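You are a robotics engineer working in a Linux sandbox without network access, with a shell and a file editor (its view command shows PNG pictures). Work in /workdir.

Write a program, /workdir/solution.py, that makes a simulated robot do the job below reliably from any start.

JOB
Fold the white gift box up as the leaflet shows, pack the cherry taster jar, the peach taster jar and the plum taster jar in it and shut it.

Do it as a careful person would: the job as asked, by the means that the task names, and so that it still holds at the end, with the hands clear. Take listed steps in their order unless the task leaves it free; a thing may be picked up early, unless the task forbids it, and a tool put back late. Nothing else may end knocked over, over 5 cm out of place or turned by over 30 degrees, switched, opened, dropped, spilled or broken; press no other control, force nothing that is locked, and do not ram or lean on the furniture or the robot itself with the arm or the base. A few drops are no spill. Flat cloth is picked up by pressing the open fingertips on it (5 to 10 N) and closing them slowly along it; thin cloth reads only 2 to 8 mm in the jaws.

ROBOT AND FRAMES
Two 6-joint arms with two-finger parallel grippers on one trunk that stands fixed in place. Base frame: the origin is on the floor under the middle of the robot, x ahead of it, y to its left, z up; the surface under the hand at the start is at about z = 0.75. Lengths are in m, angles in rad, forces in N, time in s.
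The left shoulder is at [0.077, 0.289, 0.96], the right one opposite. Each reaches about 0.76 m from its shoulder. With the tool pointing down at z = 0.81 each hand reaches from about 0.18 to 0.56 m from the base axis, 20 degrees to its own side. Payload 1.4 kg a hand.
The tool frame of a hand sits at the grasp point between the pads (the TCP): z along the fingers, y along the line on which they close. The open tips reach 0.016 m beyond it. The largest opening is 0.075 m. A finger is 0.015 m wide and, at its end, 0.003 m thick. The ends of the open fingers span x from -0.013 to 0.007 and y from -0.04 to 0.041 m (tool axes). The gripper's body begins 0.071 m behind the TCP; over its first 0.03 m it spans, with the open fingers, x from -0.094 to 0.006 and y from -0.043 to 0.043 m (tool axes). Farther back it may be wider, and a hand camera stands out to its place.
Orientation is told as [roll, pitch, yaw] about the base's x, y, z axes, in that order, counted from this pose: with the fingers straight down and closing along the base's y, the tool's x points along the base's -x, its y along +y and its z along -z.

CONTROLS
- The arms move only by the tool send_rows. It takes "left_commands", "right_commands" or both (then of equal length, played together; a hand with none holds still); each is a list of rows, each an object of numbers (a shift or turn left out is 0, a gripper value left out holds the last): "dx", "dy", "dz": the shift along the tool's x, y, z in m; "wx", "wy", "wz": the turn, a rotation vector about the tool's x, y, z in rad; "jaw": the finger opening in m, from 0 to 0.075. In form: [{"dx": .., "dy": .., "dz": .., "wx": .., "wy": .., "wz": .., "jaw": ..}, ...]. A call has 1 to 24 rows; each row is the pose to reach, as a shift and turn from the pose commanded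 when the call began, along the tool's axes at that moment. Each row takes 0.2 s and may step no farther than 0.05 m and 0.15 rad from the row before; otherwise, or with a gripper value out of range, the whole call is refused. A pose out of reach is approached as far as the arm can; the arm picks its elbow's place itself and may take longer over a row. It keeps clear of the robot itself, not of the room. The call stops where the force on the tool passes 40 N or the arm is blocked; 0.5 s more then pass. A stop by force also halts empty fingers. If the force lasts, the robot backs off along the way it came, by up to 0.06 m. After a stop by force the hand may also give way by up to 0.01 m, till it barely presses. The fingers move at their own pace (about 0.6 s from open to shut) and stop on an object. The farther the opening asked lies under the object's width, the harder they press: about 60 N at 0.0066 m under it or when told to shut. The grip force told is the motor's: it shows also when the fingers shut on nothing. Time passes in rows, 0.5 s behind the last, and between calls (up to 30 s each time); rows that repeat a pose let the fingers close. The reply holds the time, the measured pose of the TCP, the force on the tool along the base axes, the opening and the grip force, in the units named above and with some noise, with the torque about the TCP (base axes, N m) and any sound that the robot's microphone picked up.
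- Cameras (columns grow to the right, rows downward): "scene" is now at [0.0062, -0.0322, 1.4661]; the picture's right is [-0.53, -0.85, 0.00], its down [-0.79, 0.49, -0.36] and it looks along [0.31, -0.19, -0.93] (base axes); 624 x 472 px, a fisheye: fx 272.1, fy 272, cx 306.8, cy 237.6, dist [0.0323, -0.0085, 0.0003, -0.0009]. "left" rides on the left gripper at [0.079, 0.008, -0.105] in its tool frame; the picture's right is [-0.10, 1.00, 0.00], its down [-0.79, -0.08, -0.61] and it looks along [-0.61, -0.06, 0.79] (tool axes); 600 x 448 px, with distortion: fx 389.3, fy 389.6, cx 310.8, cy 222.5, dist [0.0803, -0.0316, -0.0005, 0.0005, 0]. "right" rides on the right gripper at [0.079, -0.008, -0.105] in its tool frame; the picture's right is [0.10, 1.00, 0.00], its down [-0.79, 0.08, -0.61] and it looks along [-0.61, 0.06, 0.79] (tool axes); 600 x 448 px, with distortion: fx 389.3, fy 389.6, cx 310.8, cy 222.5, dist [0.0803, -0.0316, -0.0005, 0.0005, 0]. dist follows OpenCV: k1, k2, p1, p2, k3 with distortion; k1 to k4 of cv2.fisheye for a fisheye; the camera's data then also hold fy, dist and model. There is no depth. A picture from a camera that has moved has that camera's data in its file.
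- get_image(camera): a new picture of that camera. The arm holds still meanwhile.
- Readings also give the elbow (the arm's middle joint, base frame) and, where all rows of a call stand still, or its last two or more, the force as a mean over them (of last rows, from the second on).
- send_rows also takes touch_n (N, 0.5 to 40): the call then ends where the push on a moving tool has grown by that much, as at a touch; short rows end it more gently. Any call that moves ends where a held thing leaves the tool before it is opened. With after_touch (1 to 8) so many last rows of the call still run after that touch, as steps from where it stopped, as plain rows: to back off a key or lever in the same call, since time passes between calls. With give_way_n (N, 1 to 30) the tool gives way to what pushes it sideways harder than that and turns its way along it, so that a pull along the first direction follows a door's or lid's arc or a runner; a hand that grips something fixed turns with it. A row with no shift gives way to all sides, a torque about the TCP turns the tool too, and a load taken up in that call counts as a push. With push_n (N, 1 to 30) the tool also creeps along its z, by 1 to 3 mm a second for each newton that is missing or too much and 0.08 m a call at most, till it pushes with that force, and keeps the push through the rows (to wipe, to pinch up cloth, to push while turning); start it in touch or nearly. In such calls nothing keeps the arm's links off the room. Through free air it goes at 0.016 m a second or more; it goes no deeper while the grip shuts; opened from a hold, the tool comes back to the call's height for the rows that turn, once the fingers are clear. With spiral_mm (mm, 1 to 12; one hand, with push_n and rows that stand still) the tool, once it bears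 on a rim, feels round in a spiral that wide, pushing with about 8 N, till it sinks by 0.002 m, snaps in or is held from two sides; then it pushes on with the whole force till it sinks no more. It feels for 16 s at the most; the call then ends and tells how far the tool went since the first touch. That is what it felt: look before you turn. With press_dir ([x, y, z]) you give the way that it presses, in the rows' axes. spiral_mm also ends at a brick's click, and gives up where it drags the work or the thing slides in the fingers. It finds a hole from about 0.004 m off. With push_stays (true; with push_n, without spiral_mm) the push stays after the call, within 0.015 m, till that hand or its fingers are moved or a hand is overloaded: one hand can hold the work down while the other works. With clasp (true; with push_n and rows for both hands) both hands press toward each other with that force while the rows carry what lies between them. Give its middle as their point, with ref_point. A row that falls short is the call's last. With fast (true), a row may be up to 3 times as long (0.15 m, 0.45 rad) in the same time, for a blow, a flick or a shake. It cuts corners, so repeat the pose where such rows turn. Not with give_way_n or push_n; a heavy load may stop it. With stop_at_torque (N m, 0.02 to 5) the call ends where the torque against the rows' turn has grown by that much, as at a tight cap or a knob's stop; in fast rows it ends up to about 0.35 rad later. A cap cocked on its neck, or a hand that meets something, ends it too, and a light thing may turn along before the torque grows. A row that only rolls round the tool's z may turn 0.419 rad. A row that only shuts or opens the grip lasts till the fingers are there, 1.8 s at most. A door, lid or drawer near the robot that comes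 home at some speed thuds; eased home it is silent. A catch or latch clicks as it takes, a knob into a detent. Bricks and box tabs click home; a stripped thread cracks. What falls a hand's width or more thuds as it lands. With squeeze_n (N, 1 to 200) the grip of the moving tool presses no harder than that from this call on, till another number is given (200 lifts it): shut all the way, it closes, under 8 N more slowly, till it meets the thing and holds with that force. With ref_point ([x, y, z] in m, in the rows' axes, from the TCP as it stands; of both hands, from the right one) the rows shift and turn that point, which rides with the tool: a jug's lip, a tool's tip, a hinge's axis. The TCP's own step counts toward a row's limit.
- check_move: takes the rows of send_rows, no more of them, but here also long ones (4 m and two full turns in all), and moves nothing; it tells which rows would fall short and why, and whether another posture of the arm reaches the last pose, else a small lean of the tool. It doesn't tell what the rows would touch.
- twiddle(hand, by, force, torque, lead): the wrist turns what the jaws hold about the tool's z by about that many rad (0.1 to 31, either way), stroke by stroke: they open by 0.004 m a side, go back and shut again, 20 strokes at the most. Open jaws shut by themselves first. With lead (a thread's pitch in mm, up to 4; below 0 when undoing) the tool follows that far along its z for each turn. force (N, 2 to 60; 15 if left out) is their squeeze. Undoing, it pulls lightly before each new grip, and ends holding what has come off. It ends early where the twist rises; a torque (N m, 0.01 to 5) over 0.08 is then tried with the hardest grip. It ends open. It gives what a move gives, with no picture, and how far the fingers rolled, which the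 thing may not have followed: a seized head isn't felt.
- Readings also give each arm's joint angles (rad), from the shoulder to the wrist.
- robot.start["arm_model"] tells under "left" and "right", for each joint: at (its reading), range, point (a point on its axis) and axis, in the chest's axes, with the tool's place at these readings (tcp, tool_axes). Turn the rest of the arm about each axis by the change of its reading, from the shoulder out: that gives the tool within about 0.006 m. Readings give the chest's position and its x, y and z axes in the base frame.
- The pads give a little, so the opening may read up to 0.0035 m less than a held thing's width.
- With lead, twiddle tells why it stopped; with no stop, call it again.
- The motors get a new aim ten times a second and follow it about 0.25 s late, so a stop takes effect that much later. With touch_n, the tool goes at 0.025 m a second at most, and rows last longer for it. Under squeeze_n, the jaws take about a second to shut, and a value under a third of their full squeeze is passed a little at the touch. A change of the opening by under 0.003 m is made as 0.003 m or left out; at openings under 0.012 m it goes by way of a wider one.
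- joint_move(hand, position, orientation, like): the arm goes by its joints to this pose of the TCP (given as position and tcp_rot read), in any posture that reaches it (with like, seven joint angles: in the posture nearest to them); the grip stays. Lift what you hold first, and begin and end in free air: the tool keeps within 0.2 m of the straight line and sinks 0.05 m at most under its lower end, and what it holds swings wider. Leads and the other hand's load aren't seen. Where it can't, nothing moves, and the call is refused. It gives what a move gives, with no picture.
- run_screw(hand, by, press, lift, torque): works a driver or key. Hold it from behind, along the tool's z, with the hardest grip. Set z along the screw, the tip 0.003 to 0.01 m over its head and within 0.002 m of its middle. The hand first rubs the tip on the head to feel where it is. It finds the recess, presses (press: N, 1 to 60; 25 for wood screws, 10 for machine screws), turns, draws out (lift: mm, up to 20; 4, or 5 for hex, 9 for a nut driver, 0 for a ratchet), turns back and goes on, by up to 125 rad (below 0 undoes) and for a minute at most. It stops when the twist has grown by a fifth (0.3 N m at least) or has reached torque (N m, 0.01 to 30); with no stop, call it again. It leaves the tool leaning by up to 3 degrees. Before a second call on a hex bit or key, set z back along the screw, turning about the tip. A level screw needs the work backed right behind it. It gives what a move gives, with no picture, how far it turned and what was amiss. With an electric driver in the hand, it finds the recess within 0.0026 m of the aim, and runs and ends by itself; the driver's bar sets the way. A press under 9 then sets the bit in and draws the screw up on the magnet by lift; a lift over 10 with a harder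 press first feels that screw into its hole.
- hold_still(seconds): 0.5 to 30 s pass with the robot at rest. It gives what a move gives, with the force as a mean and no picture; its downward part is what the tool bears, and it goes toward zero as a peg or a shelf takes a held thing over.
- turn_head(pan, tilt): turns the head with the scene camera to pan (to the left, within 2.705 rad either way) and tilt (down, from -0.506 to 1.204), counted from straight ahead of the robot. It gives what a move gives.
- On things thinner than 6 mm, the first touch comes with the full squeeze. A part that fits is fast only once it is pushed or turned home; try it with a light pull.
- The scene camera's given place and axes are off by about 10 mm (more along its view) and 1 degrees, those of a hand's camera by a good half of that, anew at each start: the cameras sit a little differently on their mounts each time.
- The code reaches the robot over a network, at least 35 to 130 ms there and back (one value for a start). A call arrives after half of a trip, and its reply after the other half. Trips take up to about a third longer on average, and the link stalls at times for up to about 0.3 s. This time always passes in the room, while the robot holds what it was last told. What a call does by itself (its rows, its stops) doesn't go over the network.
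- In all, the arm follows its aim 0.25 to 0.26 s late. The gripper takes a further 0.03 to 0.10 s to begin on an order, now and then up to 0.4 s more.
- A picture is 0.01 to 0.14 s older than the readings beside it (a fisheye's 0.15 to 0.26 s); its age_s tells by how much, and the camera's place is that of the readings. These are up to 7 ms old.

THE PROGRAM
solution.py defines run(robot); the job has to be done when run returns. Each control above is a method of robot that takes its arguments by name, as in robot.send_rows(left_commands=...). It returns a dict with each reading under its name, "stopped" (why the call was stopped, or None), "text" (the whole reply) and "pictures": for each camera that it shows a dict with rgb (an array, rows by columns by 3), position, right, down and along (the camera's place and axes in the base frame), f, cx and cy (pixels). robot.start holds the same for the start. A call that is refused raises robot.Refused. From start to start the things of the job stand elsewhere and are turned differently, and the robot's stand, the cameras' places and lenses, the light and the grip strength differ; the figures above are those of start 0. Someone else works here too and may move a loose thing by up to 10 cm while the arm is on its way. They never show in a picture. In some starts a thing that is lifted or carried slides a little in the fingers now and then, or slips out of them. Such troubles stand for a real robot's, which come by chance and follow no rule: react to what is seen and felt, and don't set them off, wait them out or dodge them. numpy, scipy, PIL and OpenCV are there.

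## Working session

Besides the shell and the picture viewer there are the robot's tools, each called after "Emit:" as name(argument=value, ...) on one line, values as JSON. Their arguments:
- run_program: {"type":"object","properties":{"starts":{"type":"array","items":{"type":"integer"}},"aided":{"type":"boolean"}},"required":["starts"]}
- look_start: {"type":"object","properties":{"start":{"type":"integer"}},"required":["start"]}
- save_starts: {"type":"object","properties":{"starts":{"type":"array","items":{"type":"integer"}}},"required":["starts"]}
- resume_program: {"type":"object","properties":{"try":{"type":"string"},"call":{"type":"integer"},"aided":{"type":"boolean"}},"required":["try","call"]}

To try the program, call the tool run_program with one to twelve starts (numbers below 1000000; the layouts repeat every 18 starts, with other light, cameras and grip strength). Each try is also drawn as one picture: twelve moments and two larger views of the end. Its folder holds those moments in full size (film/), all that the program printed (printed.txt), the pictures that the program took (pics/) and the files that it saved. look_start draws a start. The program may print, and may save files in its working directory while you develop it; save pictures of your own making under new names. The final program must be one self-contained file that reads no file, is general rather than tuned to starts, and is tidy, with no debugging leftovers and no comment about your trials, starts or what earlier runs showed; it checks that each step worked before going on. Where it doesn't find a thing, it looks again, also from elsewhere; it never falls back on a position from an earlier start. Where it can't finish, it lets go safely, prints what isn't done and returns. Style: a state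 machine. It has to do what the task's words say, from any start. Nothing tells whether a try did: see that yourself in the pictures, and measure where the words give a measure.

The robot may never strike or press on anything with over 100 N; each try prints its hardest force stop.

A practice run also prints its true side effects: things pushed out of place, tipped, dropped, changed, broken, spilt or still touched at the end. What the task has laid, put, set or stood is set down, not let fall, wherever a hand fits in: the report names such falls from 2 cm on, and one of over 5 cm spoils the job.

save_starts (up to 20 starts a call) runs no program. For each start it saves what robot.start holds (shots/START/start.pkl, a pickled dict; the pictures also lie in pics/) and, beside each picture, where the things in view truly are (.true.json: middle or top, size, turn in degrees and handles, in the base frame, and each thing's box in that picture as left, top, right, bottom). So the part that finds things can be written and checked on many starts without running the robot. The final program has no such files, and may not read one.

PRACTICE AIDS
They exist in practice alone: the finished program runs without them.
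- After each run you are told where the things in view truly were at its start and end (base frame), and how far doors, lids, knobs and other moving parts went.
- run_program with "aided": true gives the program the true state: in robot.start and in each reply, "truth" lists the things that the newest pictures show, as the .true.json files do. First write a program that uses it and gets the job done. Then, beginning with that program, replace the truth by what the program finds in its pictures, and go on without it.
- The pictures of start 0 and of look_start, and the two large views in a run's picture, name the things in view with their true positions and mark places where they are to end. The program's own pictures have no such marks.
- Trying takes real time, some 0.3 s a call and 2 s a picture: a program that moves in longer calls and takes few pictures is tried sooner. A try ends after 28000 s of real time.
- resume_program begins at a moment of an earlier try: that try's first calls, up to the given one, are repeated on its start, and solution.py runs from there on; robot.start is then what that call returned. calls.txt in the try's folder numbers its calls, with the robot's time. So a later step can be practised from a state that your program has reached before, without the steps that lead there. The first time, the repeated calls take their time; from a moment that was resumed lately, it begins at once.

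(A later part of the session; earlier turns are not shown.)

```bash
cd /workdir && cat src/step.py src/motions.py src/jobs.py
```

```text
# ---------------------------------------------------------------- planning a step for one or two hands

class Key:
    """A pose of a hand in the frame of the box's seat, for many candidate plans at once.

    Keys are played by stage; those of two hands in the same stage are played together.
    """

    def __init__(self, stage, T, jaw, box, force=np.zeros(3), touched=(), depth=30 * MM, speed=0.1, rest=0, **options):
        self.stage, self.T, self.jaw, self.box, self.touched, self.depth = stage, T, jaw, box, touched, depth
        self.force = np.broadcast_to(force, T.shape[:-2] + (3,))
        self.pace = dict(speed=speed, rest=rest, **options)


def moments(all_keys):
    """The keys in their order; each moment tells for the hands that move which of their keys they go to."""
    order = []
    for stage in sorted({key.stage for keys in all_keys for key in keys}):
        lists = [[(hand, i) for i, key in enumerate(keys) if key.stage == stage] for hand, keys in enumerate(all_keys)]
        order += [dict(pairs) for pairs in zip(*filter(None, lists))]
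    return order


class Job:
    """What the hands do in one step, the holding hand first, and the search for the details of their motions."""

    def __init__(self, cell, *motions):
        self.cell, self.motions = cell, motions
        self.lo, self.hi = np.array([b for m in motions for b in m.bounds], float).T
        self.cuts = np.cumsum([len(m.bounds) for m in motions])

    def keys(self, x):
        return [m.keys(*part) for m, part in zip(self.motions, np.split(x.T, self.cuts))]

    def reach(self, arms, seats, all_keys):
        """The joint angles and their aims at all keys, what their nearness to limits costs, and the least room."""
        joints, cost, least = [], 0, np.inf
        for arm, keys in zip(arms, all_keys):
            T, force = seats @ np.array([key.T for key in keys]), rotate(seats, np.array([key.force for key in keys]))
            q, leeway = arm.solve(T)
            levers = arm.levers(q)
            give = (levers * force[..., None, :]).sum(-1) / STIFFNESS
            lag = norm((levers * give[..., None]).sum(-2))
            tips = apply(T, TIP)
            borne = np.where(tips[..., 2] < TABLE + 10 * MM, self.cell.inside_table(tips) / (8 * MM), 9)
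            room = np.min([leeway / 0.07, arm.leeway(q + give) / 0.07, (78 * MM - lag) / (7 * MM), borne], 0)
            jumps = np.maximum(abs(np.diff(q, axis=0)) - 0.9, 0).sum((0, 2))
            cost, least = cost + want(room).sum(0) + 10 * jumps, np.minimum(least, room.min(0) - 2 * jumps)
            joints.append(np.array([q, q + give]))
        return joints, cost, least

    def rooms(self, arms, seats, all_keys, joints):
        rooms, standing, seen = [], {}, set()
        for moment in moments(all_keys):
            for hand, i in moment.items():
                key, (q, aim) = all_keys[hand][i], joints[hand][:, i]
                posture = Posture(arms[hand], q, key.jaw)
                standing[hand] = key, posture, Posture(arms[hand], aim, key.jaw) if abs(key.force).max() > 6 else posture
                if id(key.T) not in seen:
                    rooms.append(posture.room_among(self.cell.obstacles))
                    seen.add(id(key.T))
            box = key.box or box
            for key, posture, _ in standing.values():
                if (id(key.T), key.jaw, id(box)) not in seen:
                    rooms.append(posture.room_at(box, seats, key.touched, key.depth))
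                    seen.add((id(key.T), key.jaw, id(box)))
            if len(standing) == 2:
                pairs = dict.fromkeys(zip(standing[0][1:], standing[1][1:]))
                rooms += [np.min([a.room_from(b) for a, b in pairs], 0)[:, None]] * 2
        return np.concatenate(rooms, 1)

    def judge(self, arms, x, bound):
        """The cost of candidate plans, each with the seat's x, y and yaw at its end, and how much room they leave."""
        seats, keys = on_table(*x[:, -3:].T), self.keys(x)
        joints, cost, least = self.reach(arms, seats, keys)
        cost += sum(m.cost(*part) for m, part in zip(self.motions, np.split(x.T, self.cuts)))
        cost += self.motions[0].strain(*keys) + self.cell.seat_cost(seats, keys)
        live = np.flatnonzero((cost < bound) & (least > -3))
        live = live[np.argsort(cost[live])[:200]]
        cost += 3000
        if len(live):
            room = self.rooms(arms, seats[live], self.keys(x[live]), [q[:, :, live] for q in joints])
            cost[live] += np.minimum(want(room).sum(1), 2900) - 3000
            least[live] = np.minimum(least[live], room.min(1))
        return cost, least

    def search(self, arms, roam=0.0, rounds=25, first=None):
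        """A plan for these arms, with the box where it is or up to a distance away."""
        seat = self.cell.box.seat()
        here, span = np.r_[seat[:2, 3], heading(seat)], roam * np.array([1, 1, 14])
        lo, hi = np.r_[self.lo, here - span], np.r_[self.hi, here + span]
        if first is None:
            x = RANDOM.uniform(lo, hi, (1500, len(lo)))
        else:
            x = np.clip(first + 0.03 * (hi - lo) * RANDOM.normal(size=(100, len(lo))) * (np.arange(100) > 0)[:, None], lo, hi)
        x = minimise(lambda x, bound: self.judge(arms, x, bound)[0], x, lo, hi, rounds)[0]
        cost, least = self.judge(arms, x[None], np.inf)
        return Choice(self, arms, x, cost[0], least[0])

    def best(self, roam=0.0):
        """Search with each arm in each part; search again while the best plan is cramped; then polish it."""
        choices = [self.search(arms, roam, 15) for arms in (self.cell.arms, self.cell.arms[::-1])]
        least = min(choice.cost for choice in choices)
        for _ in range(3):
            if min(choice.cost for choice in choices) > 4:
                choices += [self.search(c.arms, roam, 20) for c in choices[:2] if c.cost < 3 * least + 30]
        first = min(choices, key=lambda choice: choice.cost)
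        return self.search(first.arms, roam, 25, first.x)


class Choice:
    """A job with its details settled."""

    def __init__(self, job, arms, x, cost, room):
        self.job, self.arms, self.x, self.cost, self.room = job, arms, x, cost, room
        self.seat, self.keys = on_table(*x[-3:]), job.keys(x)


# ---------------------------------------------------------------- motions of one hand at the box

LEAN, ROLL = (-1.0, 1.0), (-4.0, 4.0)
TURN = [LEAN, LEAN, ROLL]
HOVER = 7 * MM
READY, HOLD, WORK, LEAVE = 0, 10, 20, 30


def raised(T, height):
    return shifted(T, height * EZ)


class Motion:
    """A family of ways for a hand: the bounds of its numbers, its keys for given numbers, and what they cost."""

    def cost(self, *numbers):
        return 0

    def strain(self, *all_keys):
        return 0


class Press(Motion):
    """The shut fingertips hold a panel down on the table."""

    def __init__(self, box, panel, xs, ys, force):
        self.now, self.box, self.panel, self.force = box.local(), box.flat(panel), panel, force
        self.bounds = [xs, ys] + TURN

    def keys(self, x, y, *turned):
        R = tool_turn(*turned)
        T = placed(R, self.box.spot(self.panel, x, y, HOVER / MM))
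        touch = placed(R, self.now.spot(self.panel, x, y, 8))
        above = backed(touch, 35 * MM)
        return [Key(HOLD, above, 0, self.now), Key(HOLD, touch, 0, self.now), Key(HOLD + 1, T, 0, self.box, self.force, speed=0.06, rest=1),
                Key(LEAVE, T, 0, None), Key(LEAVE, above, 0, None)]

    def cost(self, x, y, lean_x, lean_y, roll):
        return 2 * (lean_x ** 2 + lean_y ** 2)

    def strain(self, held, work):
        """What it costs that the other hand's push tends to spin the box about this hold."""
        twist = [abs(np.cross(apply(key.T, TIP) - apply(held[2].T, TIP), key.force)[..., 2]) for key in work]
        return 5 * (np.max(twist, 0) / (12 * MM * norm(self.force))) ** 2


class Drag(Motion):
    """One of two hands that press lightly on the lying card and slide it over the table."""

    def __init__(self, box, stops):
        self.now, self.box, self.stops = box.local(), box.flat(), stops
        self.lying = [p for p, corners in zip(PANELS, self.box.corners()) if corners[:, 2].max() < CARD]
        self.bounds = [(-0.21, 0.21), (-0.1, 0.25)] + TURN * 2

    def keys(self, x, y, *turned):
        start, end = np.array(turned[:3]), np.array(turned[3:])
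        tips = [rotate(stop, vec(x, y, HOVER)) + stop[:3, 3] for stop in self.stops]
        poses = [placed(tool_turn(*start + t * (end - start)), tip) for t, tip in zip(np.linspace(0, 1, len(tips)), tips)]
        boxes = [self.box.at(stop) for stop in self.stops]
        keys = [Key(READY, backed(poses[0], 50 * MM), 0, self.now), Key(HOLD, poses[0], 0, boxes[0], -8 * EZ, speed=0.06, rest=1)]
        for T, box, way in zip(poses[1:], boxes[1:], np.diff(tips, axis=0)):
            keys.append(Key(WORK, T, 0, box, 2 * way / (norm(way)[..., None] + 5 * MM) - 8 * EZ, speed=0.07))
        return keys + [Key(WORK, T, 0, box, -5 * EZ, rest=1), Key(LEAVE, T, 0, box), Key(LEAVE, backed(T, 50 * MM), 0, box)]

    def cost(self, x, y, *turned):
        on_card = -np.min([p.beyond(np.array([x, y])) for p in self.lying], 0)
        return 10 * want(on_card / (9 * MM)) + sum(turned[i] ** 2 for i in (0, 1, 3, 4)) + 0.3 * (turned[2] - turned[5]) ** 2

    def strain(self, one, other):
        return 10 * want(norm(apply(one[1].T, TIP) - apply(other[1].T, TIP)) / 0.13)


class Pry(Motion):
    """A finger's pad pushes against the front wall's cut edge and lifts it by friction, turning the floor about the back crease."""
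    JAW = 40 * MM

    def __init__(self, box, push):
        self.states, self.push = [box.folded({"back": a}).flat("back") for a in (0, 8, 16, 24, 32)], push
        self.bounds = [(-78, 78), (-0.4, 0.4), (-1, 1)]

    def keys(self, x, lean_x, flip):
        R, pad = tool_turn(lean_x, 6 * DEG, np.pi * (flip < 0)), vec(0, -np.sign(flip) * self.JAW / 2, TIP[2])
        at = lambda box, beyond: placed(R, box.spot("front", x, -112.4 - beyond, 0) + HOVER * EZ, pad)
        flat, last, touched = self.states[0], self.states[-1], ("front",)
        outside, edge = at(flat, 12), at(flat, 0)
        keys = [Key(WORK, raised(outside, 30 * MM), self.JAW, flat), Key(WORK, outside, self.JAW, flat, -4.5 * EZ, speed=0.06, rest=1),
                Key(WORK, edge, self.JAW, flat, [0, 5, -6], touched, speed=0.04),
                Key(WORK, edge, self.JAW, flat, [0, self.push, -5], touched, speed=0.04)]
        keys += [Key(WORK, at(box, 0), self.JAW, box, rotate(box.T, [0, self.push, -0.5]), touched, speed=0.04) for box in self.states[1:]]
        return keys + [Key(WORK, at(last, 12), self.JAW, last, speed=0.08)]

    def cost(self, x, lean_x, flip):
        return 30 * lean_x ** 2 + 10 * want(abs(x) / 16)


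class Sweep(Motion):
    """The shut fingertips push on a panel's outer face and turn it about its crease."""

    def __init__(self, box, crease, start, end, angle, push, press, touched=(), early=False, shape=None):
        self.now, self.box, self.crease, self.push, self.press = box.local(), box.flat(), crease, push, press
        self.early, self.touched = early, (crease,) + touched
        first = max(box[crease], 30)
        shape = shape or (lambda a: {crease: a})
        self.states = [self.box.folded(shape(a)) for a in np.linspace(first, angle, int((angle - first) / 36) + 2)]
        self.bounds = start + TURN + end + TURN

    def keys(self, *numbers):
        k = INDEX[self.crease]
        start, end = np.array(numbers[:5]), np.array(numbers[5:])
        keys = self.entry(*start)
        for box, t in zip(self.states, np.linspace(0, 1, len(self.states))):
            x, y, *turned = np.r_[start[:2] + t * t * (end - start)[:2], start[2:] + t * (end - start)[2:]]
            R, normal, out = tool_turn(*turned), box.frames[k, :3, 2], rotate(box.frames[k], PANELS[k].out)
            wedge = np.clip(-R[..., 2] @ normal, 0, 0.7)[..., None]
            T = placed(R, box.spot(self.crease, x, y, -4))
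            stage = HOLD + 1 if self.early and t == 0 else WORK
            keys.append(Key(stage, T, 0, box, self.push * (normal - wedge * out), self.touched, speed=0.08))
        return keys + [Key(WORK, T, 0, box, normal * self.press, self.touched, rest=5),
                       Key(WORK, backed(T, 20 * MM), 0, box, touched=self.touched), Key(WORK, backed(T, 75 * MM), 0, box)]

    def entry(self, x, y, *turned):
        """The way behind the panel, along the fingers."""
        box, stage = (self.now, READY) if self.early else (self.box, WORK)
        R = tool_turn(*turned)
        inside = box.spot(self.crease, x, y, -18)
        inside[..., 2] = np.maximum(inside[..., 2], HOVER)
        T = placed(R, inside)
        return [Key(stage, backed(T, 50 * MM), 0, box), Key(stage, backed(T, 20 * MM), 0, box, speed=0.08), Key(stage, T, 0, box, speed=0.08)]

    def cost(self, *numbers):
        start, end = np.array(numbers[:5]), np.array(numbers[5:])
        spots = [(start + t * (end - start))[:2] * MM for t in np.linspace(0, 1, 5)]
        off_card = [np.min([PANELS[INDEX[name]].beyond(spot) for name in self.touched], 0) for spot in spots]
        return 0.3 * ((end - start)[2:] ** 2).sum(0) + 10 * want(-off_card[0] / (4.5 * MM)) + want(-np.max(off_card, 0) / (3 * MM) + 1)


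LID_PARTS = ("lid", "tuck", ("wing", 1), ("wing", -1))
ALONG_WALL = (-80, 80)


def pry_job(box):
    return Press(box, "back", ALONG_WALL, (60, 100), vec(0, -3, -21)), Pry(box, 10.5)


def raise_front_job(box):
    return (Press(box, "floor", ALONG_WALL, (-20, 15), -20 * EZ),
            Sweep(box, "front", [ALONG_WALL, (-105, -95)], [ALONG_WALL, (-102, -92)], 100, 4, 4, early=True))


def crease_front_job(box):
    return (Press(box, "floor", ALONG_WALL, (15, 45), -18 * EZ),
            Sweep(box, "front", [ALONG_WALL, (-105, -95)], [ALONG_WALL, (-102, -92)], 172, 4, 9))


def crease_back_job(box):
    shape = lambda a: {"back": a, "lid": box["lid"] - 2 * max(a - 149, 0)}
    return (Press(box, "floor", (-215, 215), (-40, 40), -20 * EZ),
            Sweep(box, "back", [(-125, 125), (150, 255)], [ALONG_WALL, (85, 105)], 172, 2.5, 12, LID_PARTS, shape=shape))
```

```bash
cd /workdir && cat src/cell.py src/cal.py src/dbg.py exp/e18.py exp/e15.py
```

```text
class Trouble(Exception):
    """A step could not be carried out as planned."""


class Cell:
    """The robot at its table, and what it knows of the things there."""

    def __init__(self, robot):
        self.rig = Rig(robot)
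        self.arms = self.rig.arms
        self.box = Box(on_table(0.4, 0.15, 0))
        self.things = []

    @property
    def obstacles(self):
        return ROBOT_BODY + self.things

    def travel(self, arm, goal, jaw=None, keep_other=True):
        """Bring an arm to joint angles through free air."""
        jaw = arm.jaw if jaw is None else jaw
        for _ in range(3):
            way = route(arm, goal, max(jaw, arm.gap), self.rig.other(arm), self.box, self.obstacles)
            if way is None and not keep_other:
                self.park(self.rig.other(arm))
                return self.travel(arm, goal, jaw)
            if way is None:
                raise Trouble("no free way for the %s arm" % arm.side)
            self.rig.move(arm, way, jaw)
            if abs(arm.q - goal).max() < 0.04:
                return
            arm.aim = arm.reading
        raise Trouble("the %s arm is held up" % arm.side)

    def park(self, arm):
        side = np.sign(arm.chain.point[0, 1])
        self.travel(arm, arm.solve(pose(turn(side * 0.6 * EZ) @ DOWN, [0.25, side * 0.43, TABLE + 0.24]))[0])

    def inside_table(self, pts):
        """How far inside the table's near and right edges points lie."""
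        return rotate(inv(self.table), pts - self.table[:3, 3])[..., :2].min(-1)

    def seat_cost(self, seats, all_keys):
        """What it costs to bring the box to these seats, and to have its panels near other things there."""
        now = self.box.seat()
        away = norm(seats[:, :2, 3] - now[:2, 3]) + 0.05 * norm(seats[:, :2, 0] - now[:2, 0])
        if away.max() < 1e-6:
            return 0
        return 15 * away + self.crowding(seats, self.box.local())

    def crowding(self, seats, box):
        pts = apply(seats, np.vstack(box.corners()))
        gap = np.min([slab.distance(columns(pts)) for slab in self.obstacles], 0).reshape(len(seats), -1)
        return 3 * want(gap / (15 * MM)).sum(1) + 10 * want(self.inside_table(pts[:, :4]) / (20 * MM)).sum(1)

    def perform(self, choice):
        """Play a plan's keys; tells whether the hands got through them."""
        seat, begun = self.box.seat(), set()
        joints = [arm.solve(seat @ np.array([key.T for key in keys]))[0] for arm, keys in zip(choice.arms, choice.keys)]

        def manner(moment):
            hand, i = min(moment.items())
            pace = choice.keys[hand][i].pace
            return list(moment), pace, i == 0, i * bool(pace["rest"])

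        for (hands, pace, first, _), group in groupby(moments(choice.keys), manner):
            group, motions = list(group), {}
            for hand in hands:
                arm, steps = choice.arms[hand], [moment[hand] for moment in group]
                keys = [choice.keys[hand][i] for i in steps]
                if first:
                    self.travel(arm, joints[hand][0], keys[0].jaw, keep_other=bool(begun - {hand}))
                    begun.add(hand)
                else:
                    motions[arm] = joints[hand][steps], [key.jaw for key in keys], rotate(seat, np.array([key.force for key in keys]))
            done = not motions or self.rig.move_together(motions, **pace)
            if VERBOSE and motions: note(self.rig, 'key %d' % steps[-1], arm, seat)
            if not done:
                return False
            if keys[-1].box:
                self.box = keys[-1].box.at(seat @ keys[-1].box.T)
        return True

    def drag_to(self, goal):
        """Slide the lying box toward a seat, as far as two hands can take it at once."""
        seat = self.box.seat()
        shift, spin = goal[:2, 3] - seat[:2, 3], wrap(heading(goal) - heading(seat))
        for share in min(1, 1.0 / (abs(spin) + 1e-6)) * np.array([1, 0.5]):
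            stops = [inv(seat) @ on_table(*seat[:2, 3] + t * shift, heading(seat) + t * spin) for t in np.linspace(0, share, 4)]
            choice = Job(self, Drag(self.box, stops), Drag(self.box, stops)).best()
            if VERBOSE: print('  drag share %.2f cost %.1f room %.2f' % (share, choice.cost, choice.room), choice.x)
            if choice.room > 0.5:
                return self.perform(choice)
        raise Trouble("the box can't be slid")

    def viewpoint(self, arm, names, avoid=()):
        """A posture from which a hand's camera shows much of the box, and of some panels above all."""
        target = self.box.spot("floor", 0, 15, 30) + 0.02 * RANDOM.normal(size=(4000, 3))
        q = viewpoints(arm, target, (0.28, 0.36), len(target))
        other = self.rig.other(arm)
        posture = Posture(arm, q, arm.jaw)
        side = np.sign(arm.chain.point[0, 1]) * (posture.centres[:, posture.outer, 1] - self.box.T[1, 3])
        room = np.minimum(posture.room(self.box, self.obstacles).min(1), posture.room_from(Posture(other, other.q[None], other.gap)))
        q = q[(room > 4) & (side.min(1) > -0.05)]
        if not len(q):
            return None
        q = q[np.argsort(norm((q - arm.q) * [2, 2, 2, 1, 1, 0.7]) + RANDOM.random(len(q)))[:25]]
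        weights = np.array([3 if p.name in names else 0.5 for p in PANELS])
        eyes = arm.tool_at(q) @ arm.mount
        worth = [weights @ np.sqrt(np.bincount(visible_edges(self.box, arm.lens, T)[0], minlength=len(PANELS))) for T in eyes]
        return q[np.argmax(worth)]

    def glance(self, names=()):
        """Pictures of the box from both hands and from the head."""
        sights = []
        for arm in sorted(self.arms, key=lambda arm: -arm.tool[2, 3]):
            goal = self.viewpoint(arm, names)
            if goal is None:
                self.park(arm)
            else:
                self.travel(arm, goal, keep_other=True)
                sights.append(arm)
        return [self.rig.sight(arm) for arm in sights + [None]]

    def survey_table(self):
        """Find the blank, the tray, the table's edges and the leaflet in a picture of the scene camera."""
        sight = self.rig.sight()
        table = find_table(sight)[1]
        (share, blank), tray, foot = find_blank(sight), find_tray(sight)[1], find_leaflet(sight, table)[1]
        self.table = table
        self.things = [Slab(*tray[:2, 3], heading(tray), *TRAY[:2], 45 * MM),
                       Slab(*apply(foot, [LEAFLET[1] / 2, 0, 0])[:2], heading(foot), *LEAFLET[[1, 0, 2]])]
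        return sight, Box(blank)

    def align_scene(self):
        sight = self.rig.sight()
        result = fit(self.box, [sight], np.zeros(6), np.zeros(len(PANELS)), [np.repeat([0.02, 0.015], 3)], (12, 8, 4, 3, 2))
        self.rig.scene_error = difference(result.cameras[0], sight.view.T)
        return result

    def calibrate(self):
        survey = Survey(self.arms, self.box)
        for arm in self.arms:
            target = apply(self.box.T, RANDOM.uniform([-0.1, -0.03, 0], [0.1, 0.12, 0], (5000, 3)))
            q = viewpoints(arm, target, (0.24, 0.33), len(target))
            q = q[Posture(arm, q, WIDE).room(self.box, self.obstacles).min(1) > 4]
            chosen = [q[norm(q - np.median(q, 0)).argmin()]]
            while len(chosen) < 14:
                chosen.append(q[norm((q[:, None] - chosen) * [2, 2, 2, 1, 1, 0.7]).min(1).argmax()])
            for goal in chosen:
                self.travel(arm, goal, WIDE)
                if survey.add(arm, self.rig.sight(arm)) and len(survey.shots[arm]) in (1, 3):
                    survey.solve()
                if len(survey.shots[arm]) == 9:
                    break
            if len(survey.shots[arm]) < 5:
                raise Trouble("the %s camera doesn't find the blank" % arm.side)
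            survey.solve()
            survey.add_fingertips(arm)
            self.park(arm)
        misfit = survey.solve()
        self.box = survey.box
        return survey, misfit


# ---------------------------------------------------------------- calibration against the flat blank

FINGERTIPS = lambda gap: np.array([[5.7 * MM, s * (gap / 2 + 1.8 * MM), 15.1 * MM] for s in (1, -1)])


def find_fingertip(grey, guess):
    """The pixel of a dark finger's point against a brighter ground, or None."""
    u, v = guess.round().astype(int)
    crop = cv2.resize(grey[v - 32:v + 40, u - 40:u + 40], None, fx=4, fy=4, interpolation=cv2.INTER_CUBIC)
    dark = crop < (np.percentile(crop, 3) + np.percentile(crop, 70)) / 2
    label, stats = cv2.connectedComponentsWithStats(dark.astype(np.uint8))[1:3]
    k = 1 + stats[1:, cv2.CC_STAT_AREA].argmax()
    top = stats[k, cv2.CC_STAT_TOP]
    row = np.flatnonzero(label[min(top + 20, len(label) - 1)] == k)
    if top == 0 or not 30 < len(row) < 75:
        return None
    return np.array([row.mean() + 0.5, top]) / 4 - 0.5 + [u - 40, v - 32]


class Survey:
    """Pictures of the flat blank from both hands, and the arm errors and blank's place that explain them."""

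    def __init__(self, arms, box):
        self.arms, self.guess = arms, np.r_[box.T[:2, 3], heading(box.T)]
        self.place = self.guess
        self.shots = {arm: [] for arm in arms}
        self.tips = {}

    @property
    def box(self):
        return Box(on_table(*self.place))

    def add(self, arm, sight):
        """Measure a camera's pose against the blank; tells whether the blank was found."""
        box, fixed = self.box, (np.zeros(6), np.zeros(len(PANELS)))
        wide = len(self.shots[arm]) < 3
        result = fit(box, [sight], *fixed, [np.repeat([0.06, 0.012], 3)], (40, 24, 12, 6, 3) if wide else (16, 8, 4))
        if result:
            sight.T = result.cameras[0]
            result = fit(box, [sight], *fixed, [np.repeat([0.1, 0.03], 3)], (3, 2))
        if not result or result.share < 0.65 or result.found.sum() < 45:
            return False
        weight = np.linalg.cholesky(np.linalg.inv(result.cov[-6:, -6:] + np.diag(np.repeat([0.0015, 0.0005], 3) ** 2))).T
        self.shots[arm].append((sight.view, inv(box.T) @ result.cameras[0], weight))
        return True

    def add_fingertips(self, arm):
        views = [shot[0] for shot in self.shots[arm]]
        grey = np.max([view.rgb.mean(2) for view in views], 0).astype(np.float32)
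        found = [find_fingertip(grey, guess) for guess in views[0].project(FINGERTIPS(arm.gap), arm.mount)]
        if all(px is not None for px in found):
            self.tips[arm] = views[0], FINGERTIPS(arm.gap), np.array(found)

    def misfit(self, x):
        self.place = x[:3]
        parts = [(x[:3] - self.guess) / [0.015, 0.015, 0.03]]
        for arm, error in zip(self.arms, x[3:].reshape(2, -1)):
            arm.error = error
            parts.append((error - Arm.USUAL) / Arm.SPREAD)
            if self.shots[arm]:
                views, relative, weights = zip(*self.shots[arm])
                seen, told = on_table(*self.place) @ np.array(relative), arm.camera(np.array([view.T for view in views]))
                gaps = np.c_[rotvec(seen[:, :3, :3] @ inv(told)[:, :3, :3]), seen[:, :3, 3] - told[:, :3, 3]]
                parts.append((np.array(weights) @ gaps[:, :, None]).ravel())
            if arm in self.tips:
                view, points, pixels = self.tips[arm]
                parts.append((view.project(points, arm.mount) - pixels).ravel() / 0.5)
        return np.concatenate(parts)

    def solve(self):
        """Update the arms' errors and the blank's place; gives the mean misfit."""
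        x = np.r_[self.place, self.arms[0].error, self.arms[1].error]
        scale = np.r_[0.01, 0.01, 0.01, Arm.SPREAD, Arm.SPREAD]
        x = least_squares(self.misfit, x, x_scale=scale, loss="soft_l1", f_scale=2.5, max_nfev=8).x
        return np.abs(self.misfit(x)).mean()


np.set_printoptions(precision=3, suppress=True, linewidth=220)
SHORT = {'front wall': 'front', 'back wall': 'back', 'lid': 'lid', 'tuck flap': 'tuck'}
for _s, _l in (('left', -1), ('right', 1)):
    for _a, _b in (('front ear', 'front ear'), ('back ear', 'back ear'), ('outer wall', 'outer'), ('wall top', 'top'), ('inner wall', 'inner'), ('lid wing', 'wing')):
        SHORT[_s + ' ' + _a] = (_b, _l)
TRUE = {}


def short(name):
    if isinstance(name, str):
        return {'front': 'F', 'back': 'B', 'lid': 'L', 'tuck': 'TK'}.get(name, name)
    return 'lr'[name[1] > 0] + {'front ear': 'fe', 'back ear': 'be', 'outer': 'O', 'top': 'T', 'inner': 'I', 'wing': 'W'}[name[0]]


def truth(r):
    cur = {}
    tr = r.get('truth') or []
    for t in (tr['things'] if isinstance(tr, dict) else tr):
        n = t['name'].replace('white gift box', '').strip()
        cur[SHORT.get(n, n or 'box')] = t
    TRUE.update(cur)
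    return cur


def true_box():
    b = TRUE['box']
    return Box(on_table(b['centre'][0], b['centre'][1], b['yaw'] * DEG), [TRUE.get(p.name, {'now': 0})['now'] * DEG for p in PANELS])


def state_text(r):
    cur = truth(r)
    b = cur.get('box')
    s = ' '.join('%s=%d' % (short(k), round(cur[k]['now'])) for k in SHORT.values() if k in cur and abs(cur[k]['now']) > 2.4)
    return s + (' (%d %d y%d t%d)' % (*np.round(np.array(b['centre'][:2]) * 1000), b['yaw'], b['tilt']) if b else '')


def box_text(box):
    s = ' '.join('%s=%d' % (short(p.name), round(box[p.name])) for p in PANELS[1:] if abs(box[p.name]) > 1.4)
    return s + ' box(%.3f %.3f %.3f y%d t%d)' % (*box.T[:3, 3], round(heading(box.T) / DEG), round(np.arccos(min(box.T[2, 2], 1)) / DEG))


def note(rig, tag, arm=None, B=None):
    r = rig.reply
    s = ''
    if arm is not None:
        Bi = np.eye(4) if B is None else inv(B)
        s = '%s %d,%d,%d F %d,%d,%d g%d' % (arm.side[0], *np.round(apply(Bi @ arm.tool, TIP) * 1000), *np.round(Bi[:3, :3] @ arm.push()), round(arm.gap * 1000))
    extra = [l for l in r['text'].split('\n') if l and not l.startswith(('stops so', 'left_', 'right_', 'clock', 'chest', 'head', 'left joints', 'right joints'))]
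    print('%d %s %s | %s %s' % (r['clock'], tag, s, state_text(r), ' '.join(extra)[:200]))


VERBOSE = True
import pickle, base64, zlib, time


class Counted:
    def __init__(self, robot, start=None, n=0):
        self.robot, self.n, self.start, self.Refused = robot, n, start or robot.start, robot.Refused

    def __getattr__(self, name):
        f = getattr(self.robot, name)
        def call(**k):
            self.n += 1
            r = f(**k)
            truth(r)
            return r
        return call


def checkpoint(c, **more):
    start = {k: v for k, v in c.rig.robot.start.items() if k in ('arm_model', 'chest axes', 'chest position') or k.startswith(('left_', 'right_'))}
    start['pictures'] = {k: dict(v, rgb=np.zeros(v['rgb'].shape[:2]+(0,), np.uint8)) for k, v in c.rig.robot.start['pictures'].items()}
    d = dict(start=start, n=c.rig.robot.n, arms=[(a.error, a.aim, a.jaw, a.reading, a.gap) for a in c.arms], scene=c.rig.scene_error, box=(c.box.T, c.box.angles),
             things=[(s.seat, s.half, s.top) for s in c.things], table=c.table, true=dict(TRUE), more=more)
    pickle.dump(d, open('cp%d.pkl' % d['n'], 'wb'))
    print('checkpoint', d['n'])


def restore(robot, d, cls=None):
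    if isinstance(d, str):
        d = pickle.loads(zlib.decompress(base64.b64decode(d)))
    c = (cls or Cell)(Counted(robot, d['start'], d['n']))
    for a, v in zip(c.arms, d['arms']):
        a.error, a.aim, a.jaw, a.reading, a.gap = v
    for a in c.arms: a.lens.size = np.array([600, 448])
    c.rig.scene_error, c.box, c.table = d['scene'], Box(*d['box']), d['table']
    c.things = [Slab(*seat[:2, 3], heading(seat), *(2 * half), top) for seat, half, top in d['things']]
    c.rig.reply = robot.start
    TRUE.update(d['true'])
    c.more = d['more']
    return c


def explain(ch, limit=1.0):
    job, arms = ch.job, ch.arms
    x = ch.x[None]; seats = on_table(*x[:, -3:].T); keys = job.keys(x)
    joints, cost, least = job.reach(arms, seats, keys)
    out = ['%s first cost %.1f room %.2f: reach %.1f own %s strain %.1f seat %.1f' % (arms[0].side, ch.cost, ch.room, cost[0],
          np.array([np.sum(m.cost(*p)) for m, p in zip(job.motions, np.split(x.T, job.cuts))]), np.sum(job.motions[0].strain(*keys)), np.sum(job.cell.seat_cost(seats, keys)))]
    standing = {}
    for moment in moments(keys):
        for hand, i in moment.items():
            key, (q, aim) = keys[hand][i], joints[hand][:, i]
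            standing[hand] = key, Posture(arms[hand], q, key.jaw), Posture(arms[hand], aim, key.jaw)
            lee = min(arms[hand].solve(seats @ key.T)[1][0], arms[hand].leeway(aim)[0]) / 0.07
            lag = norm(apply(arms[hand].tool_at(aim), TIP) - apply(arms[hand].tool_at(q), TIP))[0]
            if lee < limit or lag > 0.066: out.append('%d.%d lee %.1f lag %d' % (hand, i, lee, lag * 1000))
            r = standing[hand][1].room_among(job.cell.obstacles)[0]
            if r.min() < limit: out.append('%d.%d obst %.1f b%d' % (hand, i, r.min(), r.argmin()))
        box = key.box or box
        for h, (k, p, _) in standing.items():
            r = p.room_at(box, seats, k.touched, k.depth)[0]
            if r.min() < limit and (h == hand or r.min() < 0.6): out.append('%d.%d box(h%d) %.1f b%d' % (hand, i, h, r.min(), r.argmin()))
        if len(standing) == 2:
            r = [a.room_from(b)[0] for a, b in zip(standing[0][1:], standing[1][1:])]
            if min(r) < limit: out.append('%d.%d arms %.1f/%.1f' % (hand, i, *r))
    print('  ' + '; '.join(out)[:700]); print('  x', np.round(ch.x, 2))


def aided_look(c, names=()):
    sights = c.glance(names)
    t = TRUE['box']
    angles = true_box().angles
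    flat = Box(np.eye(4), angles)
    tilt = flat.folded({'back': t['tilt']}).flat('back').T if t['tilt'] else np.eye(4)
    seat = on_table(*(np.array(t['centre'][:2]) + c.more['gauge'][:2] - (turn(t['yaw'] * DEG * EZ) @ tilt[:3, 3])[:2]), t['yaw'] * DEG + c.more['gauge'][2])
    guess = Box(seat @ tilt, angles)
    r = fit(guess, sights, [0.02, 0.02, 0.02, 0.004, 0.004, 0.002], np.full(len(PANELS), 0.015), [np.repeat([0.004, 0.001], 3)] * len(sights), (8, 5, 3, 2))
    c.box = r.box
    pickle.dump(dict(guess=(guess.T, guess.angles), fit=(r.box.T, r.box.angles), sights=[(s.view.__dict__, s.T, s.hidden > 0) for s in sights]), open('look%d.pkl' % c.rig.robot.n, 'wb'))
    print('look %d: %s share %.2f off %s' % (c.rig.robot.n, box_text(c.box), r.share, np.round(difference(r.box.T, guess.T) * [57, 57, 57, 1000, 1000, 1000], 1)))


def do(c, name, make, roam=0.15, names=()):
    for _ in range(4):
        ch = Job(c, *make(c.box)).best()
        print(name); explain(ch)
        if ch.room > 0.5: break
        far = Job(c, *make(c.box)).best(roam); explain(far)
        c.drag_to(far.seat); aided_look(c)
    ok = c.perform(ch)
    if not ok: print('STOPPED', c.rig.reply['stopped'])
    aided_look(c, names); checkpoint(c, **c.more)
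def run(robot):
    c=restore(robot,BLOB); t=TRUE['box']
    c.more['gauge']=np.r_[c.box.T[:2,3]-t['centre'][:2],heading(c.box.T)-t['yaw']*DEG]
    for _ in range(3):
        if c.box['back']<8: do(c,'pry',pry_job,names=('back',))
    do(c,'raise front',raise_front_job,names=('front',))
    do(c,'crease front',crease_front_job,names=('front',))
    do(c,'crease back',crease_back_job,names=('back','lid'))
def run(robot):
    c=Cell(Counted(robot)); rig=c.rig; L,R=c.arms
    truth(robot.start)
    rig.take(rig.robot.turn_head(pan=0.15,tilt=1.2))
    for a in (R,L): c.park(a)
    s,c.box=c.survey_table()
    print(box_text(c.box))
    survey,misfit=c.calibrate()
    r=c.align_scene()
    print('misfit %.2f'%misfit,box_text(c.box),[len(v) for v in survey.shots.values()],len(survey.tips),'cpu %.0f'%time.process_time(),rig.scene_error,r.share)
    s,b=c.survey_table(); print(box_text(b))
    checkpoint(c)
```

```bash
cd /workdir && cat src/cam.py src/track.py src/find.py; cat tools/common.py tools/fake.py tools/t7.py; ls runs runs/024_start2
```

```text
# ---------------------------------------------------------------- cameras

class View:
    """A picture with its camera model."""

    def __init__(self, pic):
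        self.rgb = pic["rgb"]
        R = np.array([pic["right"], pic["down"], pic["along"]], float).T
        self.T = pose(Rotation.from_matrix(R).as_matrix(), pic["position"])
        self.f = np.array([pic["f"], pic.get("fy", pic["f"])], float)
        self.c = np.array([pic["cx"], pic["cy"]], float)
        self.k = np.r_[pic.get("dist", []), np.zeros(5)][:5]
        self.fisheye = pic.get("model") == "fisheye"
        self.size = np.array(self.rgb.shape[1::-1])

    def pixels(self, P):
        """Pixels of points given in the camera's own frame."""
        k = self.k
        if self.fisheye:
            r = np.hypot(P[..., 0], P[..., 1]) + 1e-12
            a = np.arctan2(r, P[..., 2])
            s = a * a
            xy = P[..., :2] * (a * (1 + s * (k[0] + s * (k[1] + s * (k[2] + s * k[3])))) / r)[..., None]
        else:
            xy = P[..., :2] / np.maximum(P[..., 2:], 1e-3)
            x, y = xy[..., 0], xy[..., 1]
            s = np.minimum(x * x + y * y, 1.5)
            g = 1 + s * (k[0] + s * (k[1] + s * k[4]))
            xy = np.stack([x * g + 2 * k[2] * x * y + k[3] * (s + 2 * x * x),
                           y * g + k[2] * (s + 2 * y * y) + 2 * k[3] * x * y], -1)
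        return xy * self.f + self.c

    def project(self, pts, T=None):
        return self.pixels(apply(inv(self.T if T is None else T), pts))

    def rays(self, px):
        """Unit rays through pixels, in the camera's own frame."""
        px = np.asarray(px, float).reshape(-1, 1, 2)
        K = np.array([[self.f[0], 0, self.c[0]], [0, self.f[1], self.c[1]], [0, 0, 1]])
        if self.fisheye:
            xy = cv2.fisheye.undistortPoints(px, K, self.k[:4].copy())
        else:
            xy = cv2.undistortPoints(px, K, self.k)
        d = np.c_[xy.reshape(-1, 2), np.ones(len(px))]
        return d / np.linalg.norm(d, axis=1, keepdims=True)

    def on_level(self, px, z, T=None):
        """Where the rays through pixels meet the level z."""
        T = self.T if T is None else T
        d = self.rays(px) @ T[:3, :3].T
        return T[:3, 3] + d * ((z - T[2, 3]) / d[:, 2])[:, None]

    def sample(self, pts, img=None, T=None):
        """The picture's values at a 2-d array of points."""
        px = self.project(pts, T).astype(np.float32)
        return cv2.remap(self.rgb if img is None else img, px[..., 0], px[..., 1], cv2.INTER_LINEAR)


# ---------------------------------------------------------------- following the box in pictures

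def edge_samples(step=5 * MM):
    """Points along the panels' outlines: panel, place, outward normal and whether the edge is cut."""
    rows = []
    for k, p in enumerate(PANELS):
        corners = p.outline
        sense = np.sign(cv2.contourArea(corners.astype(np.float32), True))
        for i, (a, b) in enumerate(zip(corners, np.roll(corners, -1, 0))):
            length = np.linalg.norm(b - a)
            n = int(length / step + 0.2)
            for t in (np.arange(n) + 0.5) / max(n, 1):
                rows.append((k, *(a + t * (b - a)), *(sense * np.array([b[1] - a[1], a[0] - b[0]]) / length), i not in p.creases))
    rows = np.array(rows, float)
    return rows[:, 0].astype(int), rows[:, 1:3], rows[:, 3:5], rows[:, 5] > 0


def lineage():
    """Which creases move which panel."""
    moves = np.zeros((len(PANELS), len(PANELS)), bool)
    for k, p in enumerate(PANELS[1:], 1):
        moves[k] = moves[INDEX[p.parent]]
        moves[k, k] = True
    return moves


EDGE_PANEL, EDGE_POINT, EDGE_NORMAL, EDGE_CUT = edge_samples()
MOVES = lineage()


def first_hit(frames, eye, pts):
    """For rays from the eye through points: the nearest panel met, and how far along (1 is at the point)."""
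    nearest, which = np.full(len(pts), np.inf), np.full(len(pts), -1)
    for k, (p, F) in enumerate(zip(PANELS, frames)):
        origin, rays = (eye - F[:3, 3]) @ F[:3, :3], (pts - eye) @ F[:3, :3]
        level = CARD if origin[2] > CARD / 2 else 0.0
        t = (level - origin[2]) / np.where(abs(rays[:, 2]) < 1e-9, 1e-9, rays[:, 2])
        hit = (t > 0) & (t < nearest) & (p.beyond((origin + rays * t[:, None]).T) < 0)
        nearest[hit], which[hit] = t[hit], k
    return nearest, which


def visible_edges(box, view, T):
    """The edge points that a camera at T should show: panel, place, outward direction, and contrast class."""
    frames = box.frames
    eye = T[:3, 3]
    R, p = frames[EDGE_PANEL, :3, :3], frames[EDGE_PANEL, :3, 3]
    height = ((eye - p) * R[:, :, 2]).sum(1) - CARD / 2
    X = np.einsum("nij,nj->ni", R, np.c_[EDGE_POINT, CARD * (height > 0)]) + p
    N = np.einsum("nij,nj->ni", R[:, :, :2], EDGE_NORMAL)
    to_eye = eye - X
    distance = np.linalg.norm(to_eye, axis=1)
    px = view.project(X, T)
    ok = (px > 4).all(1) & (px < view.size - 5).all(1) & (to_eye @ T[:3, 2] < -0.5 * distance * (not view.fisheye) - 0.02)
    ok[ok] = first_hit(frames, eye, X[ok] - N[ok] * 0.3 * MM)[0] > 1 - 2.5 * MM / distance[ok]
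    k, X, N, cut, distance, height = EDGE_PANEL[ok], X[ok], N[ok], EDGE_CUT[ok], distance[ok], height[ok]
    facing = ((eye - X) * N).sum(1) / distance
    sideways = N + (X - eye) / distance[:, None] * facing[:, None]
    sideways /= np.linalg.norm(sideways, axis=1, keepdims=True) + 1e-9
    behind = first_hit(frames, eye, X + sideways * 2.5 * MM)[1]
    broad = abs(height) / distance > 0.15
    strong = broad & ((behind < 0) | (cut & (facing > 0.3)))
    return k[strong], X[strong], N[strong], np.cross(frames[k[strong], :3, 2], N[strong])


class Sight:
    """A picture made ready for finding the card's edges."""

    def __init__(self, view, T, balls):
        self.view, self.T = view, T
        rgb = cv2.GaussianBlur(view.rgb.astype(np.float32), (0, 0), 0.7)
        self.pale = np.log(rgb[..., 2] + 12)
        self.hidden = np.zeros(self.pale.shape, np.float32)
        centres = apply(inv(T), balls[:, :3])
        ring = np.linspace(0, 2 * np.pi, 12, endpoint=False)
        for c, r in zip(centres, balls[:, 3] + 3 * MM):
            if c[2] > 0.3 * norm(c) and norm(c) > 1.2 * r:
                u = unit(np.cross(c, EX))
                rim = c + r * (np.outer(np.cos(ring), u) + np.outer(np.sin(ring), np.cross(unit(c), u)))
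                cv2.fillConvexPoly(self.hidden, np.clip(view.pixels(rim), -2000, 2000).astype(np.int32), 1)

    def profiles(self, px, normals, offsets):
        """How much each place along the normals looks like the end of a white face."""
        at = (px[:, None] + normals[:, None] * offsets[:, None]).astype(np.float32)
        step = normals[:, None].astype(np.float32) * 0.8
        grab = lambda img, p: cv2.remap(img, p[..., 0], p[..., 1], cv2.INTER_LINEAR, borderMode=cv2.BORDER_REPLICATE)
        drop = grab(self.pale, at - step) - grab(self.pale, at + step)
        peak = (drop >= np.roll(drop, 1, 1)) & (drop > np.roll(drop, -1, 1))
        peak[:, [0, -1]] = False
        return np.clip((drop - 0.05) / 0.15, 0, 1) * peak * (grab(self.hidden, at) < 0.5)


def skew_rows(G, X):
    """Rows of the Jacobian for a small turn about the origin and a shift."""
    return np.c_[np.cross(X, G), G]


def fit(box, sights, pose_sd, angle_sd, camera_sd, reach=(24, 12, 6, 3, 2)):
    """Fit the box and the cameras' poses to the edges in some pictures, each held to its prior by a spread."""
    n = len(PANELS)
    sd = np.r_[pose_sd, angle_sd, np.concatenate(camera_sd)] + 1e-7
    x = np.zeros(len(sd))

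    def state(x):
        eyes = [nudged(sight.T, c) for sight, c in zip(sights, x[6 + n:].reshape(-1, 6))]
        return Box(nudged(box.T, x[:6]), box.angles + x[6:6 + n]), eyes

    for span in reach:
        now, eyes = state(x)
        frames = now.frames
        pivots = np.array([apply(F, p.pivot) for F, p in zip(frames, PANELS)])
        axes = np.array([F[:3, :3] @ p.axis for F, p in zip(frames, PANELS)])
        offsets = np.arange(-2 * span - 1, 2 * span + 1.1, 0.25 if span < 4 else 0.5)
        rows, votes, panels = [], [], []
        for i, (sight, T) in enumerate(zip(sights, eyes)):
            k, X, N, along = visible_edges(now, sight.view, T)
            if not len(k):
                continue
            px = sight.view.project(X, T)
            D = np.stack([sight.view.project(X + e * 1e-4, T) - px for e in np.eye(3)], -1) / 1e-4
            tangent = np.einsum("nij,nj->ni", D, along)
            normals = np.c_[tangent[:, 1], -tangent[:, 0]] / (np.linalg.norm(tangent, axis=1, keepdims=True) + 1e-9)
            G = np.einsum("ni,nij->nj", normals, D)
            sign = np.sign((G * N).sum(1))[:, None]
            normals, G = normals * sign, G * sign
            J = np.zeros((len(k), len(x)))
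            J[:, :6] = skew_rows(G, X - now.T[:3, 3])
            J[:, 6:6 + n] = (np.cross(axes[None], X[:, None] - pivots[None]) * G[:, None]).sum(2) * MOVES[k]
            J[:, 6 + n + 6 * i:12 + n + 6 * i] = -skew_rows(G, X - T[:3, 3])
            seen = sight.hidden[px[:, 1].astype(int), px[:, 0].astype(int)] < 0.5
            rows.append(J[seen] * sd)
            votes.append(sight.profiles(px, normals, offsets)[seen])
            panels.append(k[seen])
        if not rows:
            return None
        J, V, k = np.vstack(rows), np.vstack(votes), np.concatenate(panels)
        step = np.zeros(len(x))
        for width in span * np.array([1, 1, 0.8, 0.6, 0.5, 0.4, 0.4]):
            w = V * np.exp(-0.5 * ((offsets - (J @ step)[:, None]) / width) ** 2)
            total = w.sum(1)
            weight = total / (total + 0.15) / (1.5 ** 2 + width ** 2)
            H = (J.T * weight) @ J + np.eye(len(x))
            step = np.linalg.solve(H, J.T @ (weight * (w @ offsets) / (total + 1e-9)) - x / sd)
        x = x + step * sd
    now, eyes = state(x)
    matched = total > 0.3
    return Fit(now, eyes, np.linalg.inv(H) * np.outer(sd, sd), np.bincount(k, minlength=n), np.bincount(k[matched], minlength=n))


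class Fit:
    def __init__(self, box, cameras, cov, expected, found):
        self.box, self.cameras, self.cov, self.expected, self.found = box, cameras, cov, expected, found
        self.sd = np.sqrt(np.diag(cov))
        self.share = found.sum() / max(expected.sum(), 1)


# ---------------------------------------------------------------- finding things from above

def path_samples(corners, step=5 * MM):
    """Points along an anticlockwise path, and its outward normals."""
    points, normals = [], []
    for a, b in zip(np.array(corners[:-1], float), np.array(corners[1:], float)):
        t = np.arange(step / 2, norm(b - a), step) / norm(b - a)
        points += list(a + t[:, None] * (b - a))
        normals += [unit([b[1] - a[1], a[0] - b[0]])] * len(t)
    return np.array(points), np.array(normals)


def blank_outline():
    beside = np.c_[EDGE_POINT + 4 * MM * EDGE_NORMAL].T
    free = np.min([p.beyond(beside) for p in PANELS], 0) > 0
    return EDGE_POINT[free], EDGE_NORMAL[free]


TRAY = np.array([120, 260, 11]) * MM
LEAFLET = np.array([420, 200, 270]) * MM
BLANK_OUTLINE = blank_outline()
TRAY_OUTLINE = path_samples(TRAY[:2] / 2 * [(-1, -1), (1, -1), (1, 1), (-1, 1), (-1, -1)])
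LEAFLET_FOOT = path_samples([(0.08, 0.23), (0, 0.21), (0, -0.21), (0.08, -0.23)])
TABLE_CORNER = path_samples([(0, 0.9), (0, 0), (0.55, 0)], 10 * MM)


class Plan:
    """A picture laid out on a level, as if seen from straight above."""
    STEP = 4 * MM
    XS, YS = np.arange(0.05, 1.0, STEP), np.arange(-0.7, 0.8, STEP)

    def __init__(self, sight, height):
        grid = vec(self.XS[:, None], self.YS, TABLE + height)
        self.red, self.green, self.blue = np.log(np.moveaxis(sight.view.sample(grid, T=sight.T), -1, 0) + np.float32(8))
        self.clear = sight.view.sample(grid, 1 - sight.hidden, sight.T)

    def match(self, feature, contrast, outline, yaws, blur=1.0, allowed=None):
        """The best place of an outline within which a feature is higher than outside, and the share that fits."""
        smooth = cv2.GaussianBlur(feature, (0, 0), blur)
        slope = np.array(np.gradient(smooth)) * 2.5 * blur
        slope *= self.clear / np.maximum(np.hypot(*slope), contrast)
        size = 2 * int(norm(outline[0]).max() / self.STEP) + 5
        best = -1, None
        for yaw in yaws:
            points, normals = (v @ turn(yaw * EZ)[:2, :2].T for v in outline)
            kernels = np.zeros((size, size, 2), np.float32)
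            np.add.at(kernels, tuple((points / self.STEP + size // 2).round().astype(int).T), -normals / len(points))
            score = sum(cv2.filter2D(slope[i], -1, kernels[..., i], borderType=cv2.BORDER_CONSTANT) for i in (0, 1))
            if allowed is not None:
                score *= allowed
            i, j = np.unravel_index(score.argmax(), score.shape)
            if score[i, j] > best[0]:
                best = score[i, j], on_table(self.XS[i], self.YS[j], yaw)
        return best


def find_blank(sight):
    plan = Plan(sight, CARD)
    return plan.match(plan.blue, 0.15, BLANK_OUTLINE, np.arange(-180, 180, 2.5) * DEG, 1.3)


def find_tray(sight):
    plan = Plan(sight, TRAY[2])
    return plan.match(plan.red - plan.green, 0.25, TRAY_OUTLINE, np.arange(-90, 90, 2.5) * DEG)


def find_table(sight):
    """The table's near right corner; the table lies along its x and y."""
    plan = Plan(sight, 0)
    plan.clear[plan.XS < 0.215] *= 0.3
    return plan.match(plan.red - plan.blue, 0.25, TABLE_CORNER, np.arange(-60, 60, 1.5) * DEG, 2)


def find_leaflet(sight, table):
    """The middle of the leaflet's foot; the leaflet leans along its x."""
    plan = Plan(sight, 0)
    depth = apply(inv(table), vec(plan.XS[:, None], plan.YS, TABLE))[..., 0]
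    return plan.match(plan.blue, 0.25, LEAFLET_FOOT, heading(table) + np.arange(-30, 31, 1.5) * DEG, 1.3, (depth > 0.3) & (depth < 0.7))
import sys,pickle,json,glob,os
for _f in ('kin','cam','geo','track','find','plan','rig','step','motions','jobs','cal','cell','dbg'): exec(open(f'/workdir/src/{_f}.py').read())
np.set_printoptions(precision=3,suppress=True,linewidth=200)
def start(s): return pickle.load(open(f'/workdir/shots/{s}/start.pkl','rb'))
from PIL import Image
def loadpic(f):
    d=json.load(open(f.replace('.png','.json'))); d['rgb']=np.array(Image.open(f).convert('RGB')); return View(d)
def save(img,f='view/a.png'): Image.fromarray(img).save('/workdir/'+f)
def tile(ims,cols=3,scale=1):
    h=max(i.shape[0] for i in ims); w=max(i.shape[1] for i in ims); cols=min(cols,len(ims))
    M=np.zeros((h*((len(ims)+cols-1)//cols),w*cols,3),np.uint8)
    for i,im in enumerate(ims): M[h*(i//cols):h*(i//cols)+im.shape[0],w*(i%cols):w*(i%cols)+im.shape[1]]=im
    return M if scale==1 else cv2.resize(M,None,fx=scale,fy=scale,interpolation=cv2.INTER_AREA if scale<1 else cv2.INTER_CUBIC)
def overlay(v,box,T,im=None,col=(0,255,0),text=''):
    im=v.rgb.copy() if im is None else im
    k,X=visible_edges(box,v,T)[:2]
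    if len(k):
        for p in v.project(X,T): cv2.circle(im,(int(round(p[0]*4)),int(round(p[1]*4))),4,col,-1,cv2.LINE_AA,2)
    cv2.putText(im,text,(3,14),0,0.5,(255,255,0),1)
    return im
exec(open('/workdir/tools/fake.py').read())
def cell_from(f,cls=None):
    d=pickle.load(open(f,'rb')); fk=Fake(0)
    for k,v in zip(('left','right'),d['arms']): fk.T[k]=v[3]; fk.gap[k]=v[4]
    return restore(fk,d,cls)
# kinematic stand-in for the robot: follows rows exactly, no pictures
class Refused(Exception): pass
class Fake:
    Refused=Refused
    def __init__(self,s):
        self.start=start(s); self.T={k:Arm(self.start,k).reading for k in ('left','right')}; self.gap={'left':0.075,'right':0.075}; self.clock=0; self.calls=0
    def reply(self):
        r=dict(stopped=None,text='',clock=self.clock); self.calls+=1
        for k,T in self.T.items():
            r.update({k+'_tcp_rot':Rotation.from_matrix(T[:3,:3]@DOWN).as_euler('xyz'),k+'_position':T[:3,3],k+'_finger_gap':self.gap[k],k+'_finger_force':0})
        return r
    def send_rows(self,left_commands=None,right_commands=None,**o):
        for k,rows in (('left',left_commands),('right',right_commands)):
            if rows:
                assert len(rows)<=24; prev=np.eye(4)
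                for w in rows:
                    D=pose(turn([w['wx'],w['wy'],w['wz']]),[w['dx'],w['dy'],w['dz']]); d=difference(D,prev); prev=D
                    assert norm(d[:3])<=0.15 and norm(d[3:])<=0.05,d
                    self.gap[k]=w.get('jaw',self.gap[k])
                self.T[k]=self.T[k]@D; self.clock+=0.2*len(rows)+0.5
        return self.reply()
    def turn_head(self,**k): return self.reply()
    def hold_still(self,seconds): self.clock+=seconds; return self.reply()
exec(open('/workdir/tools/common.py').read())
for f in ('runs/024_start2/cp50.pkl',):
    c=cell_from(f); b=c.box; v=b.folded({'back':13}); v=v.at(b.T@v.flat('back').T); w=v.folded({'front':48}); u=v.folded({'front':97})
    for name,st,job in (('B pry',b,lambda b:(Press(b,'back',(-80,80),(60,100),vec(0,-3,-21)),Pry(b,10.5))),
        ('F sweep',v,lambda b:(Press(b,'floor',(-80,80),(-20,15),vec(0,0,-20)),Sweep(b,'front',[(-80,80),(-105,-95)],[(-80,80),(-102,-92)],100,4,4,early=True))),
        ('F crease',w,lambda b:(Press(b,'floor',(-80,80),(15,45),vec(0,0,-18)),Sweep(b,'front',[(-80,80),(-105,-95)],[(-80,80),(-102,-92)],172,4,9))),
        ('B sweep',u,lambda b:(Press(b,'floor',(-215,215),(-40,40),vec(0,0,-20)),Sweep(b,'back',[(-125,125),(160,255)],[(-80,80),(85,105)],172,2.5,10,('lid','tuck',('wing',1),('wing',-1))))),
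        ):
      for roam in (0,):
        t0=time.time(); c.box=st; ch=Job(c,*job(st)).best(roam); print(name,roam,'%.1fs'%(time.time()-t0)); explain(ch)
runs:
002_start1
003_start1
004_start16
005_start16
006_start16
007_start14
008_start10
009_start14
010_start1
011_start1
012_start1
013_start1
014_start15
015_start14
016_start14
017_start15
018_start15
019_start15
020_start1
020_start14
020_start15
020_start2
021_start15
022_start2
022_start7
022_start8
023_start0
023_start6
023_start9
024_start2
024_start4
025_start2
026_start2
027_start2
028_start2

runs/024_start2:
calls.txt
cp50.pkl
film
film.png
pics
printed.txt
solution.py
```

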